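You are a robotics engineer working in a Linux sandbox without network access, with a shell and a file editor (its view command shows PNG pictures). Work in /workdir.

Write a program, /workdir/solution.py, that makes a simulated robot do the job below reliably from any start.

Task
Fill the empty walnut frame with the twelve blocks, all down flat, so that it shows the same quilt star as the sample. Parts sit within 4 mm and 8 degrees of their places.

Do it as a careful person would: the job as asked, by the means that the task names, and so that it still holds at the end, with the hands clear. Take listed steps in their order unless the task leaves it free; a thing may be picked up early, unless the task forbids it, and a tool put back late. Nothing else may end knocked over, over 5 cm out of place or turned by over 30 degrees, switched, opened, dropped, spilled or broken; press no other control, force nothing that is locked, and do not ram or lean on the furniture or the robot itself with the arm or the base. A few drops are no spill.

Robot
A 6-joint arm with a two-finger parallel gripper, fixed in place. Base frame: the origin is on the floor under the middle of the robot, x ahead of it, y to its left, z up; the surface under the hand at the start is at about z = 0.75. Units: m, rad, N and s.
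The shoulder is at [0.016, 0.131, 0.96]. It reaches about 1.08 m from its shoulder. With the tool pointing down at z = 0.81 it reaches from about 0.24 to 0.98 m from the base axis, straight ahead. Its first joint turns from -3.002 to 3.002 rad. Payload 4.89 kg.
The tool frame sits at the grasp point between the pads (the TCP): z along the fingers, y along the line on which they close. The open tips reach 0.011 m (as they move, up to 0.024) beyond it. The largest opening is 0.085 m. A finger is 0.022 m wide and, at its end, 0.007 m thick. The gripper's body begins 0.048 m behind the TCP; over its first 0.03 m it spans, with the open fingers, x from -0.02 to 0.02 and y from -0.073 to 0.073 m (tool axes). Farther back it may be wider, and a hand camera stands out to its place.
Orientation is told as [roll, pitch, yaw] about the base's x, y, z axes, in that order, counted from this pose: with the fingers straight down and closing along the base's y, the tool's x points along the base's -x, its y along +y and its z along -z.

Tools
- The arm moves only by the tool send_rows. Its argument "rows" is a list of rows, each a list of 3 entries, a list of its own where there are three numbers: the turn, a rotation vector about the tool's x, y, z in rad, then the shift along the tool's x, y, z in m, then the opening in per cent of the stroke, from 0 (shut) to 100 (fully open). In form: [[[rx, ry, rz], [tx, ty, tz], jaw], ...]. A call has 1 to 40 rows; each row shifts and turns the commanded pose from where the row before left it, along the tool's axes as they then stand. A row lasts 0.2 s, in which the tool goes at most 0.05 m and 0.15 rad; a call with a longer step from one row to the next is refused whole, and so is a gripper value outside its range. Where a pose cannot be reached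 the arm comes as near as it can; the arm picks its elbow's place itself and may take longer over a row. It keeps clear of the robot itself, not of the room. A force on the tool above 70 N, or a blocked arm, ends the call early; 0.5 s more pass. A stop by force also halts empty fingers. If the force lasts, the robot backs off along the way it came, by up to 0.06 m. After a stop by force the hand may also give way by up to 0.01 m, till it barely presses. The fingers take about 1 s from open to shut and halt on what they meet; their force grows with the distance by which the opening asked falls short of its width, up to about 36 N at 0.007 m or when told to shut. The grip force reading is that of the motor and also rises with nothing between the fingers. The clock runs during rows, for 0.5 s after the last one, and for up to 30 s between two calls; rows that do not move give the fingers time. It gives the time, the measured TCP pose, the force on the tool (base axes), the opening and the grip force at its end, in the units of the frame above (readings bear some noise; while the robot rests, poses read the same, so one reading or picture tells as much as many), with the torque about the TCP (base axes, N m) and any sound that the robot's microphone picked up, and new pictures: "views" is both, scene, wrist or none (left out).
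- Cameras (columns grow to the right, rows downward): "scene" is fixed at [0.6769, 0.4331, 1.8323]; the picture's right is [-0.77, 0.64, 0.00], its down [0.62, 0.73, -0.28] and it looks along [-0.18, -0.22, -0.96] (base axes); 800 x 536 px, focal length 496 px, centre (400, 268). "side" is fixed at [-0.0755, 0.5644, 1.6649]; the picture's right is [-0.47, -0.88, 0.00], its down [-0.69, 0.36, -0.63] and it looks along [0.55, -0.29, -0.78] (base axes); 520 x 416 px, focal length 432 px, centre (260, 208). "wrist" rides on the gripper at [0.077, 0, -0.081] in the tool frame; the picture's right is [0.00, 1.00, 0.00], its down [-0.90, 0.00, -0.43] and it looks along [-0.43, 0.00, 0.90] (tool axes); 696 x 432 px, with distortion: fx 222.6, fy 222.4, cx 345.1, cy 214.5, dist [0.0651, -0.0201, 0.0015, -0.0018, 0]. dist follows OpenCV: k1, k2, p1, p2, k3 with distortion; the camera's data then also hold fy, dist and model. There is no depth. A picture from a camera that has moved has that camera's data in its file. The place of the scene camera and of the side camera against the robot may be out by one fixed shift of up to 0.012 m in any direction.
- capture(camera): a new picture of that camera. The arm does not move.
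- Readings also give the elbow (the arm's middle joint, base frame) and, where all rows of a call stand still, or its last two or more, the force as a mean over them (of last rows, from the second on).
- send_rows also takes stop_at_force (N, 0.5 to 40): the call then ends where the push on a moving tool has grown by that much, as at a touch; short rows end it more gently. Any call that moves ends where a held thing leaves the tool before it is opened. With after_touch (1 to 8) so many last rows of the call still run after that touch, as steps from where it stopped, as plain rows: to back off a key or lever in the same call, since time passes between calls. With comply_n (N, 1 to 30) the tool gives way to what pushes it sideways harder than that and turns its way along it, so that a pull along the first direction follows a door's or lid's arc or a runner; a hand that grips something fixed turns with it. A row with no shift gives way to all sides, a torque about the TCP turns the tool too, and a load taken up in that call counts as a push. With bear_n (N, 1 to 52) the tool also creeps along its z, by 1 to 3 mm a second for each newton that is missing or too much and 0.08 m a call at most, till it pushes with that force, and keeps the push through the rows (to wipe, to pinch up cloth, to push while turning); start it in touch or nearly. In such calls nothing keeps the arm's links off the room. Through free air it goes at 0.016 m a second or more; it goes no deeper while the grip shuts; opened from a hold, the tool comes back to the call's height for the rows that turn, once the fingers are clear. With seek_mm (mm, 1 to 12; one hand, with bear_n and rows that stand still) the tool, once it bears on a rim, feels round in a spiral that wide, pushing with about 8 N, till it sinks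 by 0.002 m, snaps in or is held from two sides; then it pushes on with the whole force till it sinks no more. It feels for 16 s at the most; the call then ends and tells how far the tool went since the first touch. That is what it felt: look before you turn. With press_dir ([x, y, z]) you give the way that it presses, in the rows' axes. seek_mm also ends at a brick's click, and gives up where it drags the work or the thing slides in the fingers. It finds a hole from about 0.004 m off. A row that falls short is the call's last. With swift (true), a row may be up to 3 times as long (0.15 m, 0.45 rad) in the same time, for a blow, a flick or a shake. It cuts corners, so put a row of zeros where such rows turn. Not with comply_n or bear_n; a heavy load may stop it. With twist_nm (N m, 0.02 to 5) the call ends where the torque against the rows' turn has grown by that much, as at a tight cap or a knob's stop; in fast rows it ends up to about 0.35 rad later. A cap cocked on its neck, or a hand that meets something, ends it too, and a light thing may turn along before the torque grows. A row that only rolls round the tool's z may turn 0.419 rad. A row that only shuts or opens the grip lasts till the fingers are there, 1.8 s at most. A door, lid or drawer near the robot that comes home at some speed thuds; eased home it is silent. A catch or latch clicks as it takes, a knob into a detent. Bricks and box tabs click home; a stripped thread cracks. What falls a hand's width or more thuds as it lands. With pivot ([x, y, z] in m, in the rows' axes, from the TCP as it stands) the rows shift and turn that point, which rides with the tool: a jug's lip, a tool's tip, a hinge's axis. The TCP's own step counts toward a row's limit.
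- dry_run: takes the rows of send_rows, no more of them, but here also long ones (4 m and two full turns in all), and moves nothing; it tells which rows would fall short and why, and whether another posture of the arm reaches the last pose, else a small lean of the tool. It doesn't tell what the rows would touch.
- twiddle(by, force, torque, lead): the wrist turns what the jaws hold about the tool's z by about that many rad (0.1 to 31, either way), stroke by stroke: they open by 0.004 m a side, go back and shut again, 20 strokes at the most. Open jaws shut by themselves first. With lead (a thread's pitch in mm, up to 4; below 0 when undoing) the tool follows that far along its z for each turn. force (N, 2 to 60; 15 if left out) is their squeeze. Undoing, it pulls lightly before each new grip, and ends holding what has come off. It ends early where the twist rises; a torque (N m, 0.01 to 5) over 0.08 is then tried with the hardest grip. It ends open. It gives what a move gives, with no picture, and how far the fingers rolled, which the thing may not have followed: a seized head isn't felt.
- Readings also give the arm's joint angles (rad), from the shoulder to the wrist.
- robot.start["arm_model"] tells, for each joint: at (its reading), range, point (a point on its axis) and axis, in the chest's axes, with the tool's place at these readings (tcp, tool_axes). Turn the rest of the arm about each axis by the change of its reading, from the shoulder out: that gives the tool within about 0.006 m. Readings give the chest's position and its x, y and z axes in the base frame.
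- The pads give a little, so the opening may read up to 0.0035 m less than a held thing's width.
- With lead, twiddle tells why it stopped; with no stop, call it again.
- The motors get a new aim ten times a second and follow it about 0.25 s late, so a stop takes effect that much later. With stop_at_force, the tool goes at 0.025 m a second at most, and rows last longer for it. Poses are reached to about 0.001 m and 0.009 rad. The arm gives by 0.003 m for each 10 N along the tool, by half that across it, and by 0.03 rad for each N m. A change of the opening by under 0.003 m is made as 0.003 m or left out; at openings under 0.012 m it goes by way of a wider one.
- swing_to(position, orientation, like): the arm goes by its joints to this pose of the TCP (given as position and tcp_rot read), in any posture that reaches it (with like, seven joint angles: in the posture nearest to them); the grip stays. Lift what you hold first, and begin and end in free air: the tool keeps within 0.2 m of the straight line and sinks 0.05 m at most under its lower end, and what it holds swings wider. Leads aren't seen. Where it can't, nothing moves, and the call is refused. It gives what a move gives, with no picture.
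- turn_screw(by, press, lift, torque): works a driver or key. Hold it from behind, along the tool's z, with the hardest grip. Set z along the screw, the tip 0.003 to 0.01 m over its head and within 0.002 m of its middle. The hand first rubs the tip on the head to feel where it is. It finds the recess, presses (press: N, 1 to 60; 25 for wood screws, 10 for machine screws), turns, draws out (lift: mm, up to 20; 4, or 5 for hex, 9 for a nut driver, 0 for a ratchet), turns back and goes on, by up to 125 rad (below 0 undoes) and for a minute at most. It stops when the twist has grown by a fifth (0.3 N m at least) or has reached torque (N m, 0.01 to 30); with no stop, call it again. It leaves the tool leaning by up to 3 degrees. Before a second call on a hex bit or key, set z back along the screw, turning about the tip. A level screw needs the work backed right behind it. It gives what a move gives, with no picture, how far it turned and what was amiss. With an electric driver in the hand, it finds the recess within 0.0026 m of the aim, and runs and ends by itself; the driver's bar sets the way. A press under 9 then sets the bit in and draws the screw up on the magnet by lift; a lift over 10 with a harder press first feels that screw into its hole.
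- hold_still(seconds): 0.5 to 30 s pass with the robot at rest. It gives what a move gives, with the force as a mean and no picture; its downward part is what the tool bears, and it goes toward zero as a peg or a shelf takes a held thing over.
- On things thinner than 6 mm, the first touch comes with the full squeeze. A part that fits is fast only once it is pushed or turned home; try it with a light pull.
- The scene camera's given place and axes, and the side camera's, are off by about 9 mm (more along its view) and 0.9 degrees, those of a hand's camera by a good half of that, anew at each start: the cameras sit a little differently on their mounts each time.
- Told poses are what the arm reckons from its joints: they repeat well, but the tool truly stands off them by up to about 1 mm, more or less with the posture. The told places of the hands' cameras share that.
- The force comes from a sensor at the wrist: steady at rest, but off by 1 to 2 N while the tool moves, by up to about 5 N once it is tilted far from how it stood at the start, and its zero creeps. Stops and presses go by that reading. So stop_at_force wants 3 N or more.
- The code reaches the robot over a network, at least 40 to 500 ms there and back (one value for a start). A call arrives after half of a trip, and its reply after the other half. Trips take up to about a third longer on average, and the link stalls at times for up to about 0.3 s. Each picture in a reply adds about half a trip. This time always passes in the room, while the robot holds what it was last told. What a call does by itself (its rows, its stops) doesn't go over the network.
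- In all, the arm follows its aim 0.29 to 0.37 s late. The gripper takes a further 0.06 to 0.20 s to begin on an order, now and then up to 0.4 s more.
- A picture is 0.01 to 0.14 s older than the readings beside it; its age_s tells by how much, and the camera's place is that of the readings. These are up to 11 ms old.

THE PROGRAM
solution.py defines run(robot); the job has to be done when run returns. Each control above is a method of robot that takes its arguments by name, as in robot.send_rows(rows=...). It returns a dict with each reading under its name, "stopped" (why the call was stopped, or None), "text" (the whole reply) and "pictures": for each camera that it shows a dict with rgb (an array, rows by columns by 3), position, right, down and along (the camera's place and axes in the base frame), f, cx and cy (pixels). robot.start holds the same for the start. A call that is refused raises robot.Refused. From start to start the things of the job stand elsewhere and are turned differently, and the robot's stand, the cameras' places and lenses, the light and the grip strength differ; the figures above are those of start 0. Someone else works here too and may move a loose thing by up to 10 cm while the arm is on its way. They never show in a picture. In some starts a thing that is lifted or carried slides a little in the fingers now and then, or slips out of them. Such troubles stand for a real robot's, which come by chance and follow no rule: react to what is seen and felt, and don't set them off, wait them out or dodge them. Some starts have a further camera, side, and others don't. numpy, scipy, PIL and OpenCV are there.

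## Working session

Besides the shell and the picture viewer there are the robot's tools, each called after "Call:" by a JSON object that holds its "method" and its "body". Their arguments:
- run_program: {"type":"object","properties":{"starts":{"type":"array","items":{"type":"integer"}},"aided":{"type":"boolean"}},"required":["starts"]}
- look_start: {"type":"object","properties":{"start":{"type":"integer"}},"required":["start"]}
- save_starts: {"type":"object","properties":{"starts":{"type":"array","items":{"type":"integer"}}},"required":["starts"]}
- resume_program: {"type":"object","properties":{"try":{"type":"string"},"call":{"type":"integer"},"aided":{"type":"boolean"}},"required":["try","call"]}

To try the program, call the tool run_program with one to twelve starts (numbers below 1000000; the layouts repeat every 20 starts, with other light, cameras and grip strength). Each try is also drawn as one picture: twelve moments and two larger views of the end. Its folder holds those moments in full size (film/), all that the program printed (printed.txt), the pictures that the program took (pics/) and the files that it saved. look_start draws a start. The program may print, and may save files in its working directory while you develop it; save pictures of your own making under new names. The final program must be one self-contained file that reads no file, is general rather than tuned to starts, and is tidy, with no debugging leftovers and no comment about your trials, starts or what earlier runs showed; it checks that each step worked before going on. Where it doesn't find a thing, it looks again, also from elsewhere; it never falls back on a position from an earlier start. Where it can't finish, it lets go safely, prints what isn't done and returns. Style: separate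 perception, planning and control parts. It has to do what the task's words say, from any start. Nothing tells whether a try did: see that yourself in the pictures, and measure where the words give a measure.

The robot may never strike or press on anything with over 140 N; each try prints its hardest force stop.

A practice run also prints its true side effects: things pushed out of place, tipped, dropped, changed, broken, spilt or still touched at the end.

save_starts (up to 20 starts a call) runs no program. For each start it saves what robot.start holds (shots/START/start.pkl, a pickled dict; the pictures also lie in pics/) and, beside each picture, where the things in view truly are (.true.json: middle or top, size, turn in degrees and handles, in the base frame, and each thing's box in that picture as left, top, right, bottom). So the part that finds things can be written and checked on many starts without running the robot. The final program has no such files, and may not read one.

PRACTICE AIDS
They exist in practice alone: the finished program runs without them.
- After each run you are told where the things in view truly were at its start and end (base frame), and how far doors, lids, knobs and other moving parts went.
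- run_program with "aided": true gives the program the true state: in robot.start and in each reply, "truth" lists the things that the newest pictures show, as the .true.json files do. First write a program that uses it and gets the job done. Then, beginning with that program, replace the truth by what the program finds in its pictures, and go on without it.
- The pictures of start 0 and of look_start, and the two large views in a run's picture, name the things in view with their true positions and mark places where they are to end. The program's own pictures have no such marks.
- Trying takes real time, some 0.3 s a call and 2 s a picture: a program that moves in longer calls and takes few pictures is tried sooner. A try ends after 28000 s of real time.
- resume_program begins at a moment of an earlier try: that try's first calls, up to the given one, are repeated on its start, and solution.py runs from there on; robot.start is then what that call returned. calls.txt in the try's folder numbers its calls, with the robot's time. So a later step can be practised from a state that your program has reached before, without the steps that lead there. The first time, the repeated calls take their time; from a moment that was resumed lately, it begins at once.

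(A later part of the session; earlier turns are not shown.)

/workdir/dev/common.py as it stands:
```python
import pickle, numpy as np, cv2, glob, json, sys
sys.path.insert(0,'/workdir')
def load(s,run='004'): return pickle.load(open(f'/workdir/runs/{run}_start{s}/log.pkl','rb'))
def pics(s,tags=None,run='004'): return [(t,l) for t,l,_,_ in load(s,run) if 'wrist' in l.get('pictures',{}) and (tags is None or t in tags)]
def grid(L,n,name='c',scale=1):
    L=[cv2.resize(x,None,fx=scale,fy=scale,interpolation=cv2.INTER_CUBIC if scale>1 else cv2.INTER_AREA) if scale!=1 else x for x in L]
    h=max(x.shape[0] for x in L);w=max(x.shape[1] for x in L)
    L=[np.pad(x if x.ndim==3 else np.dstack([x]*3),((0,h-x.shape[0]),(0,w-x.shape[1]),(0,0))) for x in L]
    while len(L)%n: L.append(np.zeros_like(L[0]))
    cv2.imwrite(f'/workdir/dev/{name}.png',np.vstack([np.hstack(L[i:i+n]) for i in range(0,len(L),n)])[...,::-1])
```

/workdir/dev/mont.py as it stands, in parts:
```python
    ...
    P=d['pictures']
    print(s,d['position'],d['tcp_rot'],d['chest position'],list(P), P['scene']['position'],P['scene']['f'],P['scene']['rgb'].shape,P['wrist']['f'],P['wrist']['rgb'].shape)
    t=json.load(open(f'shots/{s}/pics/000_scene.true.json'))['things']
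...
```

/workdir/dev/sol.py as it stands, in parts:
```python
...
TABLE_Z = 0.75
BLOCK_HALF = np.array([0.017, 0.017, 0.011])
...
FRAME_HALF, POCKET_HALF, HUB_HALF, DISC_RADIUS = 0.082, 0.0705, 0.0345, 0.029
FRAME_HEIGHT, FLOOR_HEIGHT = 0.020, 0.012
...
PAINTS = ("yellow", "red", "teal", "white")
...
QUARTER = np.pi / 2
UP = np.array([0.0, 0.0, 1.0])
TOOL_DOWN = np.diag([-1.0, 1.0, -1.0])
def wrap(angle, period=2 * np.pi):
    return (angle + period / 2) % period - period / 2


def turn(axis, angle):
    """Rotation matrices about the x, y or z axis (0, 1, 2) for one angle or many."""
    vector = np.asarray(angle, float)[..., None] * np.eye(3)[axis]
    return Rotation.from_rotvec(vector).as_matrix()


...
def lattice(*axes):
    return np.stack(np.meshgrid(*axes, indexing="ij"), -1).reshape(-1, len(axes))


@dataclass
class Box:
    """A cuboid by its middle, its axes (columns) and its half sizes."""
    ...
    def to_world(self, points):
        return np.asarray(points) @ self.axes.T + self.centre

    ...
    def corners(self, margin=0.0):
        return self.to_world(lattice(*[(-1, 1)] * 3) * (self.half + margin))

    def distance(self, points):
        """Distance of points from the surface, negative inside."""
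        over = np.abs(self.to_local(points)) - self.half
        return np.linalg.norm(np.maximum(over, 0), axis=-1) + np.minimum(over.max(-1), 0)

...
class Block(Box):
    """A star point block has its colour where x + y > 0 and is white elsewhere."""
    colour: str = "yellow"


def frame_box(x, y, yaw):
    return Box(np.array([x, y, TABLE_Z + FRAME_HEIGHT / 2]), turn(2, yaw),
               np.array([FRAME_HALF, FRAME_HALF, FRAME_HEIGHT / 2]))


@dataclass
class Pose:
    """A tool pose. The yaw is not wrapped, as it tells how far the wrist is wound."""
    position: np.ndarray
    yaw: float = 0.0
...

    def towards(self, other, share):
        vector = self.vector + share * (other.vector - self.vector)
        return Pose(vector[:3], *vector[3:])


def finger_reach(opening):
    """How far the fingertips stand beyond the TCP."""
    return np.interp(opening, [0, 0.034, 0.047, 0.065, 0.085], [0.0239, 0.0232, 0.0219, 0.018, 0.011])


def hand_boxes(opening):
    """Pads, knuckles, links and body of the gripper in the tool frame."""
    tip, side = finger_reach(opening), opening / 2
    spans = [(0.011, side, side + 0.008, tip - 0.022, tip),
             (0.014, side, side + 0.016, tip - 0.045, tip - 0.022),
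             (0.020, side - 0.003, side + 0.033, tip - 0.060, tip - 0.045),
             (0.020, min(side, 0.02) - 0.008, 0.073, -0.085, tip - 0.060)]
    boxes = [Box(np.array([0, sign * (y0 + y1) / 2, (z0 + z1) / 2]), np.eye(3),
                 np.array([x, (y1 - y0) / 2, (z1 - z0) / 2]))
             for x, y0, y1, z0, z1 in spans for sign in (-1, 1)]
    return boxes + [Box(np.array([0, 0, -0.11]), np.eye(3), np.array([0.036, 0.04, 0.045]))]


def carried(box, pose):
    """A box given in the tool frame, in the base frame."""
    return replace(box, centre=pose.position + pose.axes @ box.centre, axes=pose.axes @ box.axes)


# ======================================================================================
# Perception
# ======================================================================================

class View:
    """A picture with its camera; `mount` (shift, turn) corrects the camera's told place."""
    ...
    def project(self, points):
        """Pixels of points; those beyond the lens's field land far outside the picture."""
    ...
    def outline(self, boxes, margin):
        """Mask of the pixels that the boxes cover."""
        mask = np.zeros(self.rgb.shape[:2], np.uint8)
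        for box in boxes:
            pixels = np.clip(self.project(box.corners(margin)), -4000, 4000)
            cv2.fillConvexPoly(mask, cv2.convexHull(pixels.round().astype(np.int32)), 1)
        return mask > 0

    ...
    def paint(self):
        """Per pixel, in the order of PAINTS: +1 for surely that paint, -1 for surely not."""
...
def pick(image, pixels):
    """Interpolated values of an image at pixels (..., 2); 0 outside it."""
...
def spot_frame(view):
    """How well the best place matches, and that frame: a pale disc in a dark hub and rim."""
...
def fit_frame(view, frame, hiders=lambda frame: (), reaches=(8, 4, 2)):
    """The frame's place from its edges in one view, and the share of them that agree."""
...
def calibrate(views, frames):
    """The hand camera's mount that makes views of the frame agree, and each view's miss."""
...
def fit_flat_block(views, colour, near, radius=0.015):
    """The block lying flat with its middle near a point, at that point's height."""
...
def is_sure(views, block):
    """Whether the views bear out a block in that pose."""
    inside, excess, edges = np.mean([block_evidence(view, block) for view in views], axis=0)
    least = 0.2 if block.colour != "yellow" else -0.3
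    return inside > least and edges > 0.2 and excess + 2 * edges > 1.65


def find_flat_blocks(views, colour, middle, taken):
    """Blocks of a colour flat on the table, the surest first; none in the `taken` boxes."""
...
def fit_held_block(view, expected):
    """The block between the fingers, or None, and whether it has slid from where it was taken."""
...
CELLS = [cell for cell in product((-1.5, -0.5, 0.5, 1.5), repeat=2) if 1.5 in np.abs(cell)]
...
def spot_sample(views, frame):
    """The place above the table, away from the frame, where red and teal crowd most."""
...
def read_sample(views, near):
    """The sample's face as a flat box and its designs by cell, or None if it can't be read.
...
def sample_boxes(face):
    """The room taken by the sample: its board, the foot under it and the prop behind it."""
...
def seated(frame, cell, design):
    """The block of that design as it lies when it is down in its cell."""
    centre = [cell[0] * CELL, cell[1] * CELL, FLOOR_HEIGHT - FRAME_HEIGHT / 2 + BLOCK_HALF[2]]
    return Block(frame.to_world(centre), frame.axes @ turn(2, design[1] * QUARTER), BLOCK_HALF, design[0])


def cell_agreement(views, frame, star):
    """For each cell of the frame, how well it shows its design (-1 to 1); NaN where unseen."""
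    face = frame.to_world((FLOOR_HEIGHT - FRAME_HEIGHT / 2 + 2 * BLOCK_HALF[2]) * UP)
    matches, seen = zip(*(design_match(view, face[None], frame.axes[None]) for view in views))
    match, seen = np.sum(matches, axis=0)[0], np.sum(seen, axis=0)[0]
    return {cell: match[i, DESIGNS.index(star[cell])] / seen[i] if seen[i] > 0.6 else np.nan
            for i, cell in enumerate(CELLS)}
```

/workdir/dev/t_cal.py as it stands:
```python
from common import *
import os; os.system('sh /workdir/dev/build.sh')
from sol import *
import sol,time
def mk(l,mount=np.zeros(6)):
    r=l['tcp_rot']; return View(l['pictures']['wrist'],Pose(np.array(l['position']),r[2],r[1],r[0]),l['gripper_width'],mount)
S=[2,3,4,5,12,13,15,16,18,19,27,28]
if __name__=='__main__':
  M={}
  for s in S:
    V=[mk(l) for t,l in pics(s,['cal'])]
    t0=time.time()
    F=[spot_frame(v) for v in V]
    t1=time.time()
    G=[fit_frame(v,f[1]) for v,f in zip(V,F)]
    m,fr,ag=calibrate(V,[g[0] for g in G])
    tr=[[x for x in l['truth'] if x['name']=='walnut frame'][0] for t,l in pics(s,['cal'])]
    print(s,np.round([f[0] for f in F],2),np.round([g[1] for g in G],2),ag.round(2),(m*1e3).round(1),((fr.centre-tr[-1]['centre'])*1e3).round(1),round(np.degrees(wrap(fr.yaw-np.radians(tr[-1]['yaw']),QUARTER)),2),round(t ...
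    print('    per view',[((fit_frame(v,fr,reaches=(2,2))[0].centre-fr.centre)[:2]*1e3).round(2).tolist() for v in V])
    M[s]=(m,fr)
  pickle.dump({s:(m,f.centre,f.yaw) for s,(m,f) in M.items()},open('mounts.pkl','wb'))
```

View /workdir/dev/c.png

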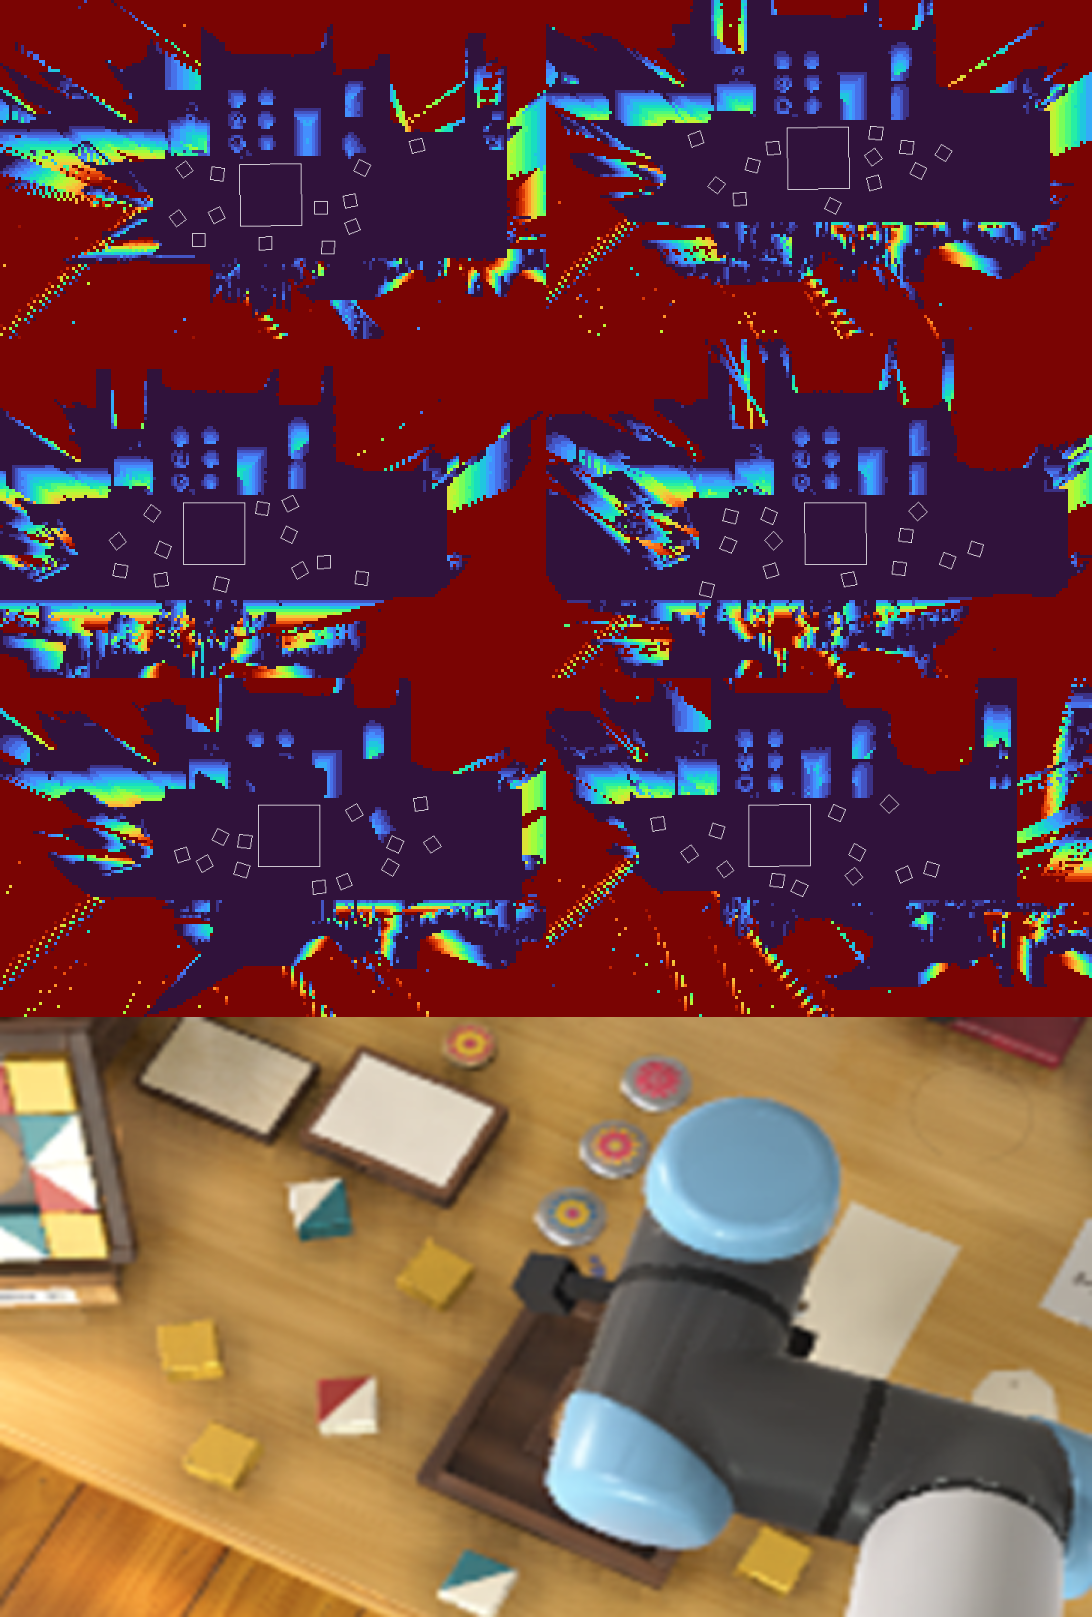

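```bash
cd /workdir; df -h . | tail -1; python3 - <<'E'
s=open('src/a_head.py').read()
s=s.replace('''    return boxes + [Box(np.array([0, 0, -0.11]), np.eye(3), np.array([0.036, 0.04, 0.045]))]
''','''    return boxes + [Box(np.array([0, 0, -0.11]), np.eye(3), np.array([0.036, 0.04, 0.045]))]
''')
s=s.replace('''def carried(box, pose):
    """A box given in the tool frame, in the base frame."""
    return replace(box, centre=pose.position + pose.axes @ box.centre, axes=pose.axes @ box.axes)
''','''def carried(box, pose):
    """A box given in the tool frame, in the base frame."""
    return replace(box, centre=pose.position + pose.axes @ box.centre, axes=pose.axes @ box.axes)


def in_hand(box, pose):
    """A box given in the base frame, in the tool frame."""
    return replace(box, centre=(box.centre - pose.position) @ pose.axes, axes=pose.axes.T @ box.axes)
''')
s=s.replace('''    """A star point block has its colour where x + y > 0 and is white elsewhere."""
    colour: str = "yellow"
''','''    """A star point block has its colour where x + y > 0 and is white elsewhere."""
    colour: str = "yellow"

    @property
    def lies_flat(self):
        return abs(self.axes[2, 2]) > 0.999 and self.centre[2] < TABLE_Z + BLOCK_HALF[2] + 0.002

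    def lookalikes(self):
        """The same block with each choice of axes that fits its paint."""
        spins = turn(2, QUARTER * np.arange(4 if self.colour == "yellow" else 1))
        flips = np.eye(3), np.array([[0, 1, 0], [1, 0, 0], [0, 0, -1]])
        return [replace(self, axes=self.axes @ flip @ spin) for flip in flips for spin in spins]
''')
s=s.replace('''@dataclass
class Box:''','''def unit(vector):
    return vector / np.linalg.norm(vector)


@dataclass(eq=False)
class Box:''').replace('''@dataclass
class Block(Box)''','''@dataclass(eq=False)
class Block(Box)''')
s=s.replace('''    def distance(self, points):''','''    def skin(self, spacing):
        """Points all over the surface."""
        points = lattice(*(np.linspace(-half, half, int(np.ceil(2 * half / spacing)) + 1) for half in self.half))
        return self.to_world(points[(np.abs(points) > self.half - 1e-6).any(1)])

    def shifted(self, shift):
        return replace(self, centre=self.centre + shift)

    def distance(self, points):''')
s=s.replace('''    def towards(self, other, share):
        vector = self.vector + share * (other.vector - self.vector)
        return Pose(vector[:3], *vector[3:])
''','''    def backed(self, distance):
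        return self.shifted(-distance * self.axes[:, 2])

    def towards(self, other, share):
        vector = self.vector + share * (other.vector - self.vector)
        return Pose(vector[:3], *vector[3:])

    def steps_to(self, other, shift, angle):
        """Poses on the way to another, at most that far and that angle apart."""
        change = other.vector - self.vector
        count = int(max(np.linalg.norm(change[:3]) / shift, np.abs(change[3:]).sum() / angle)) + 1
        return [self.towards(other, (i + 1) / count) for i in range(count)]

    def offset_to(self, other):
        """The turn and the shift that lead to another pose, in this one's tool axes."""
        return Rotation.from_matrix(self.axes.T @ other.axes).as_rotvec(), (other.position - self.position) @ self.axes
''')
open('src/a_head.py','w').write(s)
E
cat > src/f_relief.py <<'E'


# ---- the rest of the table -----------------------------------------------------------

class Relief:
    """How high something may stand at each spot: up to the lowest point that a view saw past."""
    STEP, TOP = 0.008, TABLE_Z + 0.17
    X, Y = np.arange(0.1, 1.2, STEP), np.arange(-0.8, 1.1, STEP)

    def __init__(self):
        self.heights = np.full((len(self.X), len(self.Y)), self.TOP)

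    def add(self, view, known):
        """Take in a view; the `known` boxes are dealt with elsewhere and count as bare table."""
        open_rays = np.maximum(view.bare, view.outline(known, 0.003) * view.usable)
        for level in np.arange(TABLE_Z + 0.002, self.TOP, self.STEP):
            cells = np.argwhere(self.heights > level)
            places = np.c_[self.X[cells[:, 0]], self.Y[cells[:, 1]], np.full(len(cells), level)]
            self.heights[tuple(cells[pick(open_rays, view.project(places)) > 0.5].T)] = level

    def clear_up_to(self, x):
        """The room between the robot and its work is free, though the floor there isn't wood."""
        self.heights[self.X < x] = TABLE_Z

    def above(self, points):
        """By how much something may rise above each point."""
        cells = np.round((points[..., :2] - [self.X[0], self.Y[0]]) / self.STEP).astype(int)
        cells = np.clip(cells, 0, np.array(self.heights.shape) - 1)
        return self.heights[cells[..., 0], cells[..., 1]] - points[..., 2]
E
cat > src/g_plan.py <<'E'


# ======================================================================================
# Planning
# ======================================================================================

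CAMERA = np.array([0.077, 0.0, -0.081])
WIDE, NARROW = 0.048, 0.041
LOOK_BACK = 0.07
CARRY_Z = TABLE_Z + FLOOR_HEIGHT + 3 * BLOCK_HALF[2] + 0.007
LEAST_GAP = 0.0012


class Reach:
    """What the arm can reach, from the joint axes that it reports."""
    TWIST_LIMIT = 2.85

    def __init__(self, start):
        model, chest = start["arm_model"], np.array(start["chest axes"])
        point, axis = np.array(model["point"]), np.array(model["axis"])
        wrist = point[6] + axis[6] * ((point[5] - point[6]) @ axis[6])
        upper, fore, self.knuckle = (np.linalg.norm(np.cross(a - b, axis[1]))
                                     for a, b in ((point[1], point[3]), (point[3], point[4]), (point[4], wrist)))
        self.span = upper + fore
        self.base = start["chest position"] + point[0] @ chest
        self.offset = (wrist - point[0]) @ axis[1]
        self.tool = np.linalg.norm(model["tcp"] - wrist)

    def posture(self, position, axes):
        """The first and the last joint's angles, and by how much the arm could still stretch."""
        wrist = position - self.tool * axes[:, 2] - self.base
        heading = np.arctan2(wrist[1], wrist[0]) - np.arcsin(min(self.offset / np.hypot(*wrist[:2]), 1))
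        across = np.array([-np.sin(heading), np.cos(heading), 0])
        ahead = unit(np.cross(axes[:, 2], across))
        slack = self.span - np.linalg.norm(wrist - self.knuckle * ahead - self.offset * across)
        return heading, np.arctan2(ahead @ axes[:, 1], -ahead @ axes[:, 0]), slack

    def pose(self, position, axes):
        """That tool pose, with its yaw wound the way the wrist has to turn."""
        roll, pitch, yaw = Rotation.from_matrix(axes @ TOOL_DOWN).as_euler("xyz")
        heading, twist, _ = self.posture(position, axes)
        return Pose(position, heading - twist + wrap(yaw - heading + twist), pitch, roll)

    def holding(self, held, target):
        """The tool pose that puts a held block at a target."""
        axes = target.axes @ held.axes.T
        return self.pose(target.centre - axes @ held.centre, axes)

    def strain(self, pose):
        """0 for an easy pose, rising towards the limits and infinite beyond them."""
        heading, twist, slack = self.posture(pose.position, pose.axes)
        twist = abs(heading - pose.yaw + wrap(twist - heading + pose.yaw))
        if slack < 0.007 or twist > self.TWIST_LIMIT:
            return np.inf
        return 15 * max(0.025 - slack, 0) + max(twist - 2.6, 0)

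    def bearing(self, point):
        return np.arctan2(*(point - self.base)[1::-1])

    def looking(self, target, distance, yaw=0.0, lean=0.0):
        """A pose that shows a point clear of the fingers, leaning outwards as far as it has to."""
        outward = turn(2, self.bearing(target))
        for extra in np.arange(0, 0.9, 0.1):
            axes = outward @ turn(1, -extra) @ outward.T @ turn(2, yaw) @ turn(1, -lean) @ TOOL_DOWN
            pose = self.pose(target - axes @ (distance * unit(np.array([-0.2, 0, 1])) + CAMERA), axes)
            if self.strain(pose) < 0.1:
                break
        return pose


@dataclass
class Scene:
    """What is known of the table."""
    frame: Box = None
    sample: list = field(default_factory=list)
    star: dict = field(default_factory=dict)
    loose: list = field(default_factory=list)
    filled: set = field(default_factory=set)
    relief: Relief = field(default_factory=Relief)
    ground: list = field(default_factory=list)
    balked: list = field(default_factory=list)

    def seated_blocks(self, frame=None):
        return [seated(frame or self.frame, cell, self.star[cell]) for cell in self.filled]

    def obstacles(self, but=None):
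        boxes = [self.frame, *self.seated_blocks(), *self.loose]
        boxes += [replace(box, half=box.half + 0.008) for box in self.sample]
        return [box for box in boxes if box is not None and box is not but]

    def missing(self, colour):
        """How many blocks of a colour are neither in the frame nor known to lie about."""
        wanted = sum(design[0] == colour for cell, design in self.star.items() if cell not in self.filled)
        return wanted - sum(block.colour == colour for block in self.loose)

    def empty_neighbours(self, cell):
        return [other for other in CELLS
                if other not in self.filled and np.abs(np.subtract(cell, other)).sum() == 1]

    def open_cells(self, colour):
        """Empty cells for a colour, but none that would leave no room for a finger by a corner."""
        return [cell for cell, design in self.star.items() if design[0] == colour and cell not in self.filled
                and not any(is_corner(other) and len(self.empty_neighbours(other)) == 1
                            for other in self.empty_neighbours(cell))]


def is_corner(cell):
    return abs(cell[0]) == abs(cell[1])


@lru_cache
def hand_points(opening, spacing):
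    """Points on the gripper, its camera and the wrist, in the tool frame; dense on the pads."""
    boxes = hand_boxes(opening) + [Box(CAMERA + [0.006, 0, -0.016], np.eye(3), np.full(3, 0.024)),
                                   Box(np.array([0, 0, -0.23]), np.eye(3), np.array([0.045, 0.045, 0.075]))]
    return np.concatenate([box.skin(spacing * (1 if i < 2 else 2 if i < 6 else 4)) for i, box in enumerate(boxes)])


def clearance(points, boxes):
    """The least distance of points from the table and from the boxes, up to 0.02."""
    gap = min(points[:, 2].min() - TABLE_Z, 0.02)
    for box in boxes:
        near = points[np.abs(points - box.centre).max(1) < np.linalg.norm(box.half) + 0.02]
        if len(near):
            gap = min(gap, box.distance(near).min())
    return gap


def hand_cost(scene, reach, poses, opening, obstacles):
    """What speaks against the hand being at these poses; infinite if it can't be."""
    strain = max(reach.strain(pose) for pose in poses)
    if strain == np.inf:
        return np.inf
    points = np.concatenate([pose.position + hand_points(opening, 0.005) @ pose.axes.T for pose in poses])
    gap = clearance(points, obstacles)
    if gap < LEAST_GAP:
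        return np.inf
    doubt = np.clip(scene.relief.above(points) / 0.03, 0, 1).mean()
    return strain + 60 * max(0.005 - gap, 0) + 12 * doubt


# ---- taking a block and putting it down ----------------------------------------------

@dataclass
class Grasp:
    block: Block
    held: Block
    pose: Pose
    opening: float
    cost: float


@dataclass
class Placing:
    """Where a held block is to go: into a cell, or without one onto a free spot of the table."""
    cell: tuple
    target: Block
    cost: float


def grasps(reach, block):
    """Ways to take a block by two opposite sides, shallow enough for the frame or deep."""
    for across in (sign * block.axes[:, i] for i in (0, 1) for sign in (1, -1)):
        if abs(across[2]) > 0.65:
            continue
        down = unit(across * across[2] - UP)
        for lean in np.radians([0, 10, -10, 20, -20, 30, -30, 45, -45, 60, -60]):
            axes = np.column_stack([np.cross(across, down), across, down]) @ turn(1, lean)
            twin = min(block.lookalikes(), key=lambda twin: round(twin.axes[:, 2] @ axes[:, 2], 6))
            normal = twin.axes[:, 2]
            facing, sideways = -normal @ axes[:, 2], abs(normal @ axes[:, 0])
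            for aim, lowest, least_facing in ((0.005, -0.0005, 0.85), (0.0, -0.006, 0.4)):
                if facing < least_facing:
                    continue
                depth = (aim - lowest - 0.011 * sideways) / facing - finger_reach(2 * BLOCK_HALF[0])
                pose = reach.pose(block.centre + aim * normal + depth * axes[:, 2], axes)
                for opening in (WIDE, NARROW):
                    yield Grasp(twin, in_hand(twin, pose), pose, opening, 1.5 * abs(lean) + 0.1 * (opening < WIDE))


def grasp_cost(scene, reach, grasp, block):
    """What speaks against a grasp where the block lies, such as a like one that was balked."""
    balked = sum(np.linalg.norm(pose.position - grasp.pose.position) < 0.03
                 and abs(pose.axes[:, 1] @ grasp.pose.axes[:, 1]) > 0.8 for pose in scene.balked)
    poses = [grasp.pose.backed(distance) for distance in (0, 0.02, LOOK_BACK)]
    return 0.8 * balked + hand_cost(scene, reach, poses, grasp.opening, scene.obstacles(but=block))


def hovering(target):
    return target.shifted(max(CARRY_Z - target.centre[2], 0) * UP)


def cell_placing(scene, reach, held, cells):
    """The best cell for a held block, with the fingers across the channel, or None."""
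    options = []
    for cell in cells:
        for target in seated(scene.frame, cell, scene.star[cell]).lookalikes():
            if target.axes[2, 2] < 0:
                continue
            poses = [reach.holding(held, place) for place in (target, hovering(target))]
            front, across = (scene.frame.axes.T @ poses[0].axes)[:2, :2].T
            if not is_corner(cell) and np.abs(across).argmax() != np.abs(cell).argmax():
                continue
            cost = hand_cost(scene, reach, poses, NARROW, scene.obstacles()) + 0.1 * (front @ cell > 0)
            options.append(Placing(cell, target, cost + 0.5 * (not is_corner(cell))))
    return min((option for option in options if option.cost < np.inf), key=lambda option: option.cost, default=None)


def free_spots(scene, reach):
    """Bare places among those where blocks and frame have lain, the roomiest first."""
    hull = cv2.convexHull(np.array(scene.ground, np.float32)[:, :2] * 1000)
    x, y = (np.arange(low, high, 0.015) for low, high in zip(hull.min((0, 1)) / 1000, hull.max((0, 1)) / 1000))
    spots = np.array([spot for spot in lattice(x, y, [TABLE_Z + BLOCK_HALF[2]])
                      if cv2.pointPolygonTest(hull, tuple(spot[:2] * 1000), False) >= 0])
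    room = np.min([box.distance(spots) for box in scene.obstacles()], axis=0)
    around = spots[:, None] + lattice(*[np.linspace(-0.028, 0.028, 7)] * 2, [-0.007])
    cost = 30 * np.maximum(0.06 - room, 0) + 10 * (scene.relief.above(around) > 0).mean(1)
    cost += 2 * scene.frame.distance(spots) + 10 * np.maximum(np.linalg.norm(spots - reach.base, axis=1) - 0.8, 0)
    for box in scene.sample:
        cost += 10 * np.maximum(0.15 - box.distance(spots), 0)
    for pose in scene.balked:
        cost += np.linalg.norm(spots - pose.position, axis=1) < 0.06
    return [spots[i] for i in np.argsort(cost) if room[i] > 0.028]


def table_placing(scene, reach, held, spots, yaw):
    """The best way to lay a held block flat on one of the spots with the wrist near a yaw, or None."""
    for spot in spots[:20:4]:
        options = []
        for angle in scene.frame.yaw + QUARTER * np.arange(4):
            target = replace(held, centre=spot, axes=turn(2, angle))
            poses = [reach.holding(held, place) for place in (target, hovering(target))]
            cost = hand_cost(scene, reach, poses + [poses[0].backed(LOOK_BACK)], WIDE, scene.obstacles())
            options.append(Placing(None, target, 1.5 + cost + 0.05 * abs(poses[0].yaw - yaw)))
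        best = min(options, key=lambda option: option.cost)
        if best.cost < np.inf:
            return best
    return None


def plan_transfer(scene, reach):
    """The easiest next (block, grasp, placing), or None.

    A block that can't go straight into a cell is first laid down where it is easy to take.
    """
    candidates = []
    for block in scene.loose:
        urgency = scene.frame.distance(block.centre) - 3 * (not block.lies_flat)
        if scene.open_cells(block.colour) or not block.lies_flat:
            candidates += [(urgency + grasp.cost, block, grasp) for grasp in grasps(reach, block)]
    spots, best, least = free_spots(scene, reach), None, np.inf
    for cost, block, grasp in sorted(candidates, key=lambda candidate: candidate[0]):
        if cost < least:
            cost += grasp_cost(scene, reach, grasp, block)
        if cost >= least:
            continue
        rest = replace(scene, loose=[other for other in scene.loose if other is not block])
        placing = cell_placing(rest, reach, grasp.held, scene.open_cells(block.colour) if block.lies_flat else [])
        if placing is None and cost + 1.5 < least:
            placing = table_placing(rest, reach, grasp.held, spots, grasp.pose.yaw)
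        if placing is not None:
            cost += placing.cost + 0.03 * abs(reach.holding(grasp.held, placing.target).yaw - grasp.pose.yaw)
            if cost < least:
                best, least = (block, grasp, placing), cost
    return best


def seating_shifts(scene, cell, tool):
    """Where a block enters its cell and where it ends, both from the cell's middle.

    It enters towards an empty neighbour and ends drawn away from it, leaving that one more room.
    """
    ways = [scene.frame.axes[:, :2] @ np.subtract(other, cell) for other in scene.empty_neighbours(cell)]
    if len(ways) == 2 and not is_corner(cell):
        return np.zeros(3), np.zeros(3)
    entry = sum((0.003 * way for way in ways if abs(way @ tool.axes[:, 1]) < 0.5), np.zeros(3))
    return entry, -(0.001 if is_corner(cell) else 0.0015) * sum(ways, np.zeros(3))


# ---- paths ---------------------------------------------------------------------------

def plan_path(scene, reach, start, goal, held):
    """Poses that lead to the goal as low as is safe, so that a block that slips falls little."""
    load = [] if held is None else [held.skin(0.017)]
    shape = np.concatenate([hand_points(WIDE, 0.008), *load])
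    obstacles = scene.obstacles()

    def raised(pose, rise):
        for share in np.linspace(0, 1, 6):
            lifted = pose.shifted(rise * unit(UP + share * unit((reach.base - pose.position) * [1, 1, 0])))
            if reach.strain(lifted) < np.inf:
                break
        return lifted

    def path_for(rise, first, last):
        a, b = raised(start, rise), raised(goal, rise)
        early, late = a.towards(b, first).position, a.towards(b, last).position
        return [a, replace(a, position=early), replace(b, position=late), b, goal]

    def cost_of(path):
        steps = [step for a, b in zip([start] + path, path) for step in a.steps_to(b, 0.025, 0.25)]
        beyond = sum(reach.strain(step) == np.inf for step in steps)
        points = np.concatenate([step.position + shape @ step.axes.T for step in steps])
        doubt = np.clip(scene.relief.above(points) / 0.03, 0, 1).sum() / len(shape)
        return 5 * beyond + 1000 * max(0.004 - clearance(points, obstacles), 0) + doubt

    best, least = None, np.inf
    for rise, (first, last) in product((0, 0.02, 0.05, 0.09, 0.14, 0.2), ((0, 1), (0.6, 1), (0, 0.4))):
        cost = 3 * rise + 0.04 * (last - first < 1)
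        if cost < least:
            path = path_for(rise, first, last)
            cost += cost_of(path)
            if cost < least:
                best, least = path, cost
    return best
E
cat > src/h_arm.py <<'E'


# ======================================================================================
# Control
# ======================================================================================

class Trouble(Exception):
    """A step has not worked."""


class Arm:
    """Moves the tool by rows that are reckoned from its measured pose."""
    STROKE, SQUEEZE, TOUCH = 0.085, 0.021, 4.0
    SHIFT_STEP, TURN_STEP = 0.001, np.radians(0.5)
    STILL = (np.zeros(3), np.zeros(3))

    def __init__(self, robot):
        self.robot, self.reading = robot, robot.start
        self.opening = min(self.width, self.STROKE)
        self.mount = np.zeros(6)

    @property
    def pose(self):
        roll, pitch, yaw = self.reading["tcp_rot"]
        wound = self.reading["joint angles"][0] - self.reading["joint angles"][-1]
        return Pose(np.array(self.reading["position"]), wound + wrap(yaw - wound), pitch, roll)

    @property
    def width(self):
        return self.reading["gripper_width"]

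    @property
    def holds_block(self):
        return self.opening == self.SQUEEZE and abs(self.width - 2 * BLOCK_HALF[0]) < 0.003

    def send(self, steps, **options):
        """Run (turn, shift) steps; False if they were stopped."""
        rows = [[spin.tolist(), shift.tolist(), 100 * self.opening / self.STROKE] for spin, shift in steps]
        for first in range(0, len(rows), 40):
            try:
                self.reading = self.robot.send_rows(rows=rows[first:first + 40], **options)
            except self.robot.Refused as refusal:
                raise Trouble(f"a move was refused: {refusal}") from refusal
            if self.reading["stopped"]:
                return False
        return True

    def look(self):
        self.send([self.STILL], views="wrist")
        return View(self.reading["pictures"]["wrist"], self.pose, self.width, self.mount)

    def grip(self, opening):
        self.opening = opening
        self.send([self.STILL])

    def follow(self, path, pace=0.035):
        """Go through poses in free air, pausing at each; False unless it got to the last."""
        steps, here = [], self.pose
        for goal in path:
            if np.abs(goal.vector - here.vector).max() > 1e-6:
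                poses = [here, *here.steps_to(goal, pace, 0.13)]
                steps += [a.offset_to(b) for a, b in zip(poses, poses[1:])] + [self.STILL]
            here = goal
        went = self.send(steps)
        spin, shift = self.pose.offset_to(path[-1])
        return went and np.linalg.norm(shift) < 0.012 and np.linalg.norm(spin) < 0.06

    def align(self, goal):
        """Close a small gap to a pose in the whole steps by which the arm's aim moves."""
        for _ in range(3):
            spin, shift = self.pose.offset_to(goal)
            spin, shift = (np.round(change / step * 0.95) * step
                           for change, step in ((spin, self.TURN_STEP), (shift, self.SHIFT_STEP)))
            if not spin.any() and not shift[:2].any() and abs(shift[2]) < 0.002:
                break
            count = int(max(np.linalg.norm(shift) / 0.01, np.linalg.norm(spin) / 0.1)) + 1
            if not self.send([(spin / count, shift / count)] * count):
                return False
        return True

    def feel(self, position, pace):
        """Go straight to a position; False if something is touched before."""
        shift = np.round((position - self.pose.position) @ self.pose.axes / self.SHIFT_STEP) * self.SHIFT_STEP
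        count = int(np.linalg.norm(shift) / pace) + 1
        return self.send([(np.zeros(3), shift / count)] * count, stop_at_force=self.TOUCH)
E
cat > src/i_job.py <<'E'


# ======================================================================================
# The job
# ======================================================================================

class Job:
    def __init__(self, robot):
        self.start = robot.start
        self.arm, self.reach, self.scene = Arm(robot), Reach(robot.start), Scene()
        self.held = None

    # ---- moving and looking ----

    def check(self, worked, what):
        """Raise Trouble if the held block has gone or the step has not worked."""
        if self.held is not None and not self.arm.holds_block:
            raise Trouble(f"a {self.held.colour} block has slipped from the fingers")
        if not worked:
            raise Trouble(what)

    def travel(self, goal):
        for _ in range(2):
            arrived = self.arm.follow(plan_path(self.scene, self.reach, self.arm.pose, goal, self.held))
            if arrived or self.arm.reading["stopped"]:
                break
        self.check(arrived, "the arm has not got where it was sent")

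    def look_at(self, target, distance, yaw=0.0, lean=0.0):
        self.travel(self.reach.looking(target, distance, yaw, lean))
        return self.arm.look()

    # ---- getting to know the table ----

    def hiders(self, frame):
        load = [] if self.held is None else [carried(self.held, self.arm.pose)]
        return [*self.scene.seated_blocks(frame), *self.scene.loose, *load]

    def track_frame(self, view):
        """Follow the frame in a view, however far it has been moved; False if it isn't seen."""
        last = self.scene.frame
        frame, agreement = fit_frame(view, last, self.hiders) if last else (None, 0)
        if agreement < 0.6:
            _, frame = spot_frame(view)
            if frame is None:
                return False
            yaw = last.yaw + wrap(frame.yaw - last.yaw, QUARTER) if last else frame.yaw
            frame, agreement = fit_frame(view, frame_box(*frame.centre[:2], yaw), self.hiders)
        if agreement >= 0.6:
            self.scene.frame = frame
        return agreement >= 0.6

    def find_frame(self, guesses):
        """Look for the frame at the guessed places, then all over the table; the view that shows it."""
        for place in [*guesses, *lattice([0.6, 0.8], [0.3, 0.0, 0.6, -0.3], [TABLE_Z])]:
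            view = self.look_at(place, 0.32)
            if self.track_frame(view):
                return view
        raise Trouble("the frame is not to be seen")

    def calibrate_camera(self):
        """Find the frame and, from views around it, how the hand's camera really sits."""
        sightings = [spot_frame(View(picture)) for name, picture in self.start["pictures"].items() if name != "wrist"]
        guesses = [frame.centre for match, frame in sorted(sightings, key=lambda s: -s[0]) if match > 0.2]
        for _ in range(4):
            views, frames = [self.find_frame(guesses)], [self.scene.frame]
            self.scene.relief.add(views[0], frames)
            for distance, yaw in ((0.19, 1.5), (0.165, 0.0), (0.19, -1.5)):
                view = self.look_at(self.scene.frame.centre, distance, yaw)
                if self.track_frame(view):
                    views, frames = views + [view], frames + [self.scene.frame]
            guesses = [self.scene.frame.centre]
            if len(views) == 4:
                mount, frame, agreement = calibrate(views, frames)
                if agreement.min() > 0.6:
                    self.arm.mount, self.scene.frame = mount, frame
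                    return views
        raise Trouble("the views of the frame do not agree")

    def survey(self, offsets):
        return [self.look_at(self.scene.frame.centre + [x, y, 0], 0.33) for x, y in offsets]

    def study_sample(self, views):
        """Look at the sample from several sides until its star can be read."""
        near, looks = spot_sample(views, self.scene.frame), []
        for swing in (-0.6, 0.0, -1.1, 0.5, -0.3, 1.0):
            looks.insert(0, self.look_at(near, 0.29, self.reach.bearing(near) + swing, 0.45))
            near = spot_sample(looks, self.scene.frame)
            reading = read_sample(looks[:3], near) if len(looks) > 1 else None
            if reading:
                self.scene.sample, self.scene.star = sample_boxes(reading[0]), reading[1]
                return looks
        raise Trouble("the sample can't be read")

    def note_blocks(self, views):
        """Add the missing blocks that lie flat in these views."""
        scene = self.scene
        for colour in PAINTS[:3]:
            if scene.missing(colour) > 0:
                found = find_flat_blocks(views, colour, scene.frame.centre, scene.obstacles())
                scene.loose += found[:scene.missing(colour)]

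    def prepare(self):
        scene = self.scene
        self.arm.grip(WIDE)
        views = self.calibrate_camera()
        views += self.survey([(0.02, -0.26), (0.02, 0.24)])
        looks = self.study_sample(views)
        self.note_blocks(views + looks)
        scene.ground += [*scene.frame.corners(), *(block.centre for block in scene.loose)]
        for view in views + looks:
            scene.relief.add(view, [scene.frame, *scene.loose])
        scene.relief.clear_up_to(min(point[0] for point in scene.ground))

    def search(self):
        self.track_frame(self.look_at(self.scene.frame.centre, 0.3))
        self.note_blocks(self.survey([(0.02, -0.26), (0.02, 0), (0.02, 0.24)]))

    # ---- one block ----

    def pick_up(self, block, grasp):
        arm, scene = self.arm, self.scene
        arm.grip(grasp.opening)
        self.travel(grasp.pose.backed(LOOK_BACK))
        view = arm.look()
        seen = fit_flat_block([view], block.colour, block.centre)
        scene.loose.remove(block)
        if not is_sure([view], seen):
            self.note_blocks([view])
            raise Trouble(f"a {block.colour} block is not where it was")
        seen = max(seen.lookalikes(), key=lambda twin: np.sum(twin.axes * grasp.block.axes))
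        scene.loose.append(seen)
        grasp = replace(grasp, pose=self.reach.holding(grasp.held, seen))
        self.check(grasp_cost(scene, self.reach, grasp, seen) < np.inf, "the block lies otherwise than planned")
        arm.align(grasp.pose.backed(LOOK_BACK))
        if arm.feel(grasp.pose.backed(0.02).position, 0.005) and arm.align(grasp.pose.backed(0.02)) \
                and arm.feel(grasp.pose.position, 0.003):
            arm.grip(arm.SQUEEZE)
        if not arm.holds_block:
            scene.balked.append(grasp.pose)
            arm.grip(grasp.opening)
            arm.follow([grasp.pose.backed(LOOK_BACK)])
            raise Trouble(f"the fingers have not got hold of a {block.colour} block")
        scene.loose.remove(seen)
        centre = in_hand(seen, arm.pose).centre * [1, 0, 1]
        self.held = replace(grasp.held, centre=centre)
        back = -grasp.pose.axes[:, 2]
        rise = max(CARRY_Z - seen.centre[2], 0.025)
        arm.follow([arm.pose.shifted(0.004 * UP), arm.pose.shifted(back * rise / back[2])], 0.02)
        self.check(True, "")

    def inspect_held(self, view):
        """Measure how the block sits between the fingers; True if it has slid."""
        block, slid = fit_held_block(view, carried(self.held, view.tool))
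        note("held", None if block is None else ((in_hand(block, view.tool).centre - self.held.centre) * 1e3).round(1), slid)
        if block is not None:
            self.held = in_hand(block, view.tool)
        return slid or block is None

    def let_go(self):
        self.arm.grip(WIDE)
        self.held = None
        self.arm.follow([self.arm.pose.backed(LOOK_BACK)], 0.02)

    def lower_into(self, cell, target, nudge):
        """Lower the held block into its cell by touch; True once it stands on the floor."""
        arm = self.arm
        entry, final = seating_shifts(self.scene, cell, arm.pose)

        def pose(shift, height):
            return self.reach.holding(self.held, target.shifted(shift + height * UP))

        entry = entry + nudge * arm.pose.axes[:, 1]
        rim = FRAME_HEIGHT - FLOOR_HEIGHT
        for above, below in ((CARRY_Z - target.centre[2], rim + 0.003), (rim + 0.003, 0.003)):
            if not (arm.align(pose(entry, above)) and arm.feel(pose(entry, below).position, 0.002)):
                note("balked at", (arm.pose.offset_to(pose(entry, 0))[1] * 1e3).round(1), arm.reading["torque"])
                return False
        note("in", (arm.pose.offset_to(pose(entry, 0))[1] * 1e3).round(1), arm.reading["force"])
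        arm.feel(pose(final, 0.003).position, 0.002)
        touched = not arm.feel(arm.pose.position - 0.007 * UP, 0.0012)
        note("floor", touched, (arm.pose.offset_to(pose(final, 0))[1] * 1e3).round(1), arm.reading["force"])
        return touched and arm.holds_block and abs(arm.pose.position[2] - pose(final, 0).position[2]) < 0.0025

    def insert(self, cell):
        """Set the held block into its cell; False if it is still in the hand."""
        scene, nudges = self.scene, [0, 0, 0.001, -0.001]
        for _ in range(7):
            placing = cell_placing(scene, self.reach, self.held, [cell])
            if placing is None or not nudges:
                break
            self.travel(self.reach.holding(self.held, hovering(placing.target)))
            view = self.arm.look()
            self.check(True, "")
            slid = self.inspect_held(view)
            if slid:
                break
            if not self.track_frame(view):
                self.find_frame([scene.frame.centre])
                continue
            target = max(seated(scene.frame, cell, scene.star[cell]).lookalikes(),
                         key=lambda twin: np.sum(twin.axes * placing.target.axes))
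            note("frame", ((target.centre - placing.target.centre) * 1e3).round(1))
            if np.linalg.norm(target.centre - placing.target.centre) > 0.008:
                continue
            if self.lower_into(cell, target, nudges.pop(0)):
                self.let_go()
                scene.filled.add(cell)
                view = self.arm.look()
                seen = self.track_frame(view)
                note("placed", seen, round(cell_agreement([view], scene.frame, scene.star)[cell], 2))
                return True
            self.check(True, "")
            self.arm.follow([self.arm.pose.shifted((CARRY_Z - carried(self.held, self.arm.pose).centre[2]) * UP)], 0.02)
        return False

    def lay_down(self):
        """Lay the held block flat on a free spot of the table."""
        arm, scene = self.arm, self.scene
        for _ in range(4):
            placing = table_placing(scene, self.reach, self.held, free_spots(scene, self.reach), arm.pose.yaw)
            self.check(placing is not None, "there is no free spot to lay a block down")
            hover, down = (self.reach.holding(self.held, place) for place in (hovering(placing.target), placing.target))
            self.travel(hover)
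            touched = not arm.feel(down.position - 0.008 * UP, 0.0025)
            self.check(True, "")
            if touched and arm.pose.position[2] < down.position[2] + 0.012:
                self.let_go()
                scene.loose.append(placing.target)
                return
            scene.balked.append(down)
            arm.follow([hover], 0.02)
        raise Trouble("a block can't be laid down")

    def fill(self):
        for _ in range(30):
            if len(self.scene.filled) == len(CELLS):
                return
            try:
                transfer = plan_transfer(self.scene, self.reach)
                if transfer is None:
                    self.search()
                    continue
                block, grasp, placing = transfer
                note("plan", block.colour, block.centre.round(3), placing.cell, np.round([grasp.pose.yaw, grasp.pose.pitch, grasp.opening, placing.cost], 2))
                self.pick_up(block, grasp)
                if placing.cell is None or not self.insert(placing.cell):
                    self.lay_down()
            except Trouble as trouble:
                note("trouble", trouble)
                if self.held is not None and not self.arm.holds_block:
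                    self.held = None
                    self.arm.grip(WIDE)
                    place = np.r_[self.arm.pose.position[:2], TABLE_Z]
                    views = [self.look_at(place, 0.22, yaw) for yaw in (-1.0, 1.0, 0.0)]
                    self.note_blocks(views)
                elif self.held is not None:
                    self.lay_down()


def run(robot):
    job = Job(robot)
    try:
        job.prepare()
        note("prepared", [b.colour[0] for b in job.scene.loose], job.arm.mount.round(4))
        job.fill()
        view = job.look_at(job.scene.frame.centre, 0.25)
        job.track_frame(view)
        note("final", np.round(list(cell_agreement([view], job.scene.frame, job.scene.star).values()), 2))
    except Trouble as trouble:
        print(f"Not done: {trouble}.")
E
cat > dev/z_dev.py <<'E'


import pickle as _pickle, traceback as _tb, time as _time
_LOG, _NOTES = [], []
def note(*a):
    _NOTES.append(f"[{len(_LOG)}] " + " ".join(str(x) for x in a))
class _Proxy:
    def __init__(s, r):
        s.r, s.start, s.Refused = r, r.start, r.Refused
        s.keep('start', {}, r.start)
    def keep(s, n, k, l):
        d = dict(l); d['pictures'] = {c: {a: b for a, b in p.items() if a != 'rgb'} for c, p in l.get('pictures', {}).items()}
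        _LOG.append((n, k, d))
    def __getattr__(s, n):
        def call(**k):
            l = getattr(s.r, n)(**k); s.keep(n, k, l); return l
        return call
_run = run
def run(robot):
    t = _time.process_time()
    try:
        _run(_Proxy(robot))
    except Exception:
        note(_tb.format_exc()); print(_tb.format_exc()[-600:])
    note('cpu', round(_time.process_time() - t))
    _pickle.dump(_LOG, open('log.pkl', 'wb'))
    open('notes.txt', 'w').write("\n".join(_NOTES) + "\n")
E
cat > dev/build.sh <<'E'
cd /workdir; cat src/[a-z]_*.py > dev/sol.py; echo 'def note(*a): pass' >> dev/sol.py
E
cat > dev/stage.sh <<'E'
cd /workdir; sh dev/build.sh; cat src/[a-z]_*.py dev/z_dev.py > solution.py
E
sh dev/stage.sh; cd dev; cat > t_plan.py <<'E'
from t_cal import *
import json
star=dict(zip(CELLS,[({'y':'yellow','r':'red','t':'teal'}[w[0]],int(w[1])) for w in 'y0 t3 r0 y0 r1 t2 t0 r3 y0 r2 t1 y0'.split()]))
for s in map(int,sys.argv[1:]):
    st=pickle.load(open(f'../shots/{s}/start.pkl','rb')); R=Reach(st)
    th={}
    for f in glob.glob(f'../shots/{s}/pics/*true.json'):
        for t in json.load(open(f))['things']: th[tuple(t['centre'])]=t
    th=list(th.values())
    f=[t for t in th if t['name']=='walnut frame'][0]
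    sc=Scene(frame_box(*f['centre'][:2],wrap(np.radians(f['yaw']),QUARTER)),star=star); sc.relief.heights[:]=TABLE_Z
    k=0
    for t in th:
        if 'block' in t['name']:
            c='yellow' if 'corner' in t['name'] else ['red','teal'][k%2]; k+='corner' not in t['name']
            sc.loose.append(Block(np.r_[t['centre'][:2],0.761],turn(2,np.radians(t['yaw'])),BLOCK_HALF,c))
    sc.sample=sample_boxes(Box(sc.frame.centre+[-0.03,0.45,0.086],turn(1,-0.96),np.array([FRAME_HALF,FRAME_HALF,0])))
    sc.ground=[*sc.frame.corners(),*(b.centre for b in sc.loose)]
    here=Pose(np.array(st['position'])); o=[];t0=time.time();tp=0
    for i in range(20):
        tr=plan_transfer(sc,R)
        if tr is None: break
        b,g,p=tr; t1=time.time()
        p1=plan_path(sc,R,here,g.pose.backed(LOOK_BACK),None)
        sc.loose.remove(b); hv=R.holding(g.held,hovering(p.target)); a=R.holding(g.held,hovering(g.block))
        p2=plan_path(sc,R,a,hv,g.held); tp+=time.time()-t1
        o.append(f"{b.colour[0]}{'' if p.cell else 'P'}{'' if abs(g.pose.pitch)<.01 else round(np.degrees(g.pose.pitch))}{'n'*(g.opening<WIDE)}"+('^%d'%round((p2[0].position[2]-a.position[2])*100) if p2[0].position[2]>a.position[2]+1e-4 else ''))
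        if p.cell: sc.filled.add(p.cell)
        else: sc.loose.append(p.target)
        here=hv.backed(0.04)
    print(s,len(sc.filled),len(sc.loose),' '.join(o),round(time.time()-t0,1),round(tp,1))
print(vars(R), R.posture(np.array(st['position']),Pose(np.zeros(3)).axes), st['joint angles'])
E
python3 t_plan.py 0 1 2 3 4 5 6 8 13 18
```

```text
/dev/vda        252G  1.9G   80G   3% /
0 12 0 y y y y r r t r r t t t 32.1 0.3
1 12 0 y y y y r r t t t r r t 30.6 0.3
2 12 0 y y y r y-10 r t r t r t t 30.9 0.3
3 12 0 y y y y r r t t t r r t 35.2 0.3
4 12 0 y y y y r t t r r t t10 r20 31.5 0.3
5 12 0 y y y y r t r t t t r r-20 30.5 0.3
6 12 0 y y y y r r r t t t r-10 t-20n 29.4 0.3
8 12 0 y y y r t r r t r t yP45 y t 28.7 0.3
13 12 0 y y y y-10 t r t t r r t r-10 35.3 0.3
18 12 0 y y y y r r t t t t r-10 rP-10 r 35.9 0.3
{'knuckle': np.float64(0.09997834274612212), 'span': np.float64(0.8170379598461155), 'base': array([ 6.010e-02, -1.000e-04,  9.598e-01]), 'offset': np.float64(0.13402285100595923), 'tool': np.float64(0.24207475477611837)} (np.float64(0.08715226245551427), np.float64(0.08715226245551427), np.float64(0.30634637296426437)) [0.087, 0.01, 0.0, 1.794, 1.805, 1.571, 0.087]
```

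```bash
cd /workdir; python3 - <<'E'
s=open('src/g_plan.py').read()
s=s.replace("options.append(Placing(cell, target, cost + 0.5 * (not is_corner(cell))))","options.append(Placing(cell, target, cost))")
s=s.replace('''        urgency = scene.frame.distance(block.centre) - 3 * (not block.lies_flat)
        if scene.open_cells(block.colour) or not block.lies_flat:
            candidates += [(urgency + grasp.cost, block, grasp) for grasp in grasps(reach, block)]
''','''        cells = scene.open_cells(block.colour)
        delay = scene.frame.distance(block.centre) - 0.6 * any(map(is_corner, cells)) - 3 * (not block.lies_flat)
        if cells or not block.lies_flat:
            candidates += [(delay + grasp.cost, block, grasp) for grasp in grasps(reach, block)]
''')
s=s.replace('''    A block that can't go straight into a cell is first laid down where it is easy to take.
''','''    Blocks that lie askew come first, then the corners. A block that can't go
    straight into a cell is first laid down where it is easy to take.
''')
open('src/g_plan.py','w').write(s)
E
sh dev/stage.sh; cd dev; python3 t_plan.py 0 8 | head -2
```

```text
0 12 0 y y y y r r t r r t t t 10.2 0.3
8 12 0 y y y r t r r t r t yP45 y t 9.7 0.3
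```

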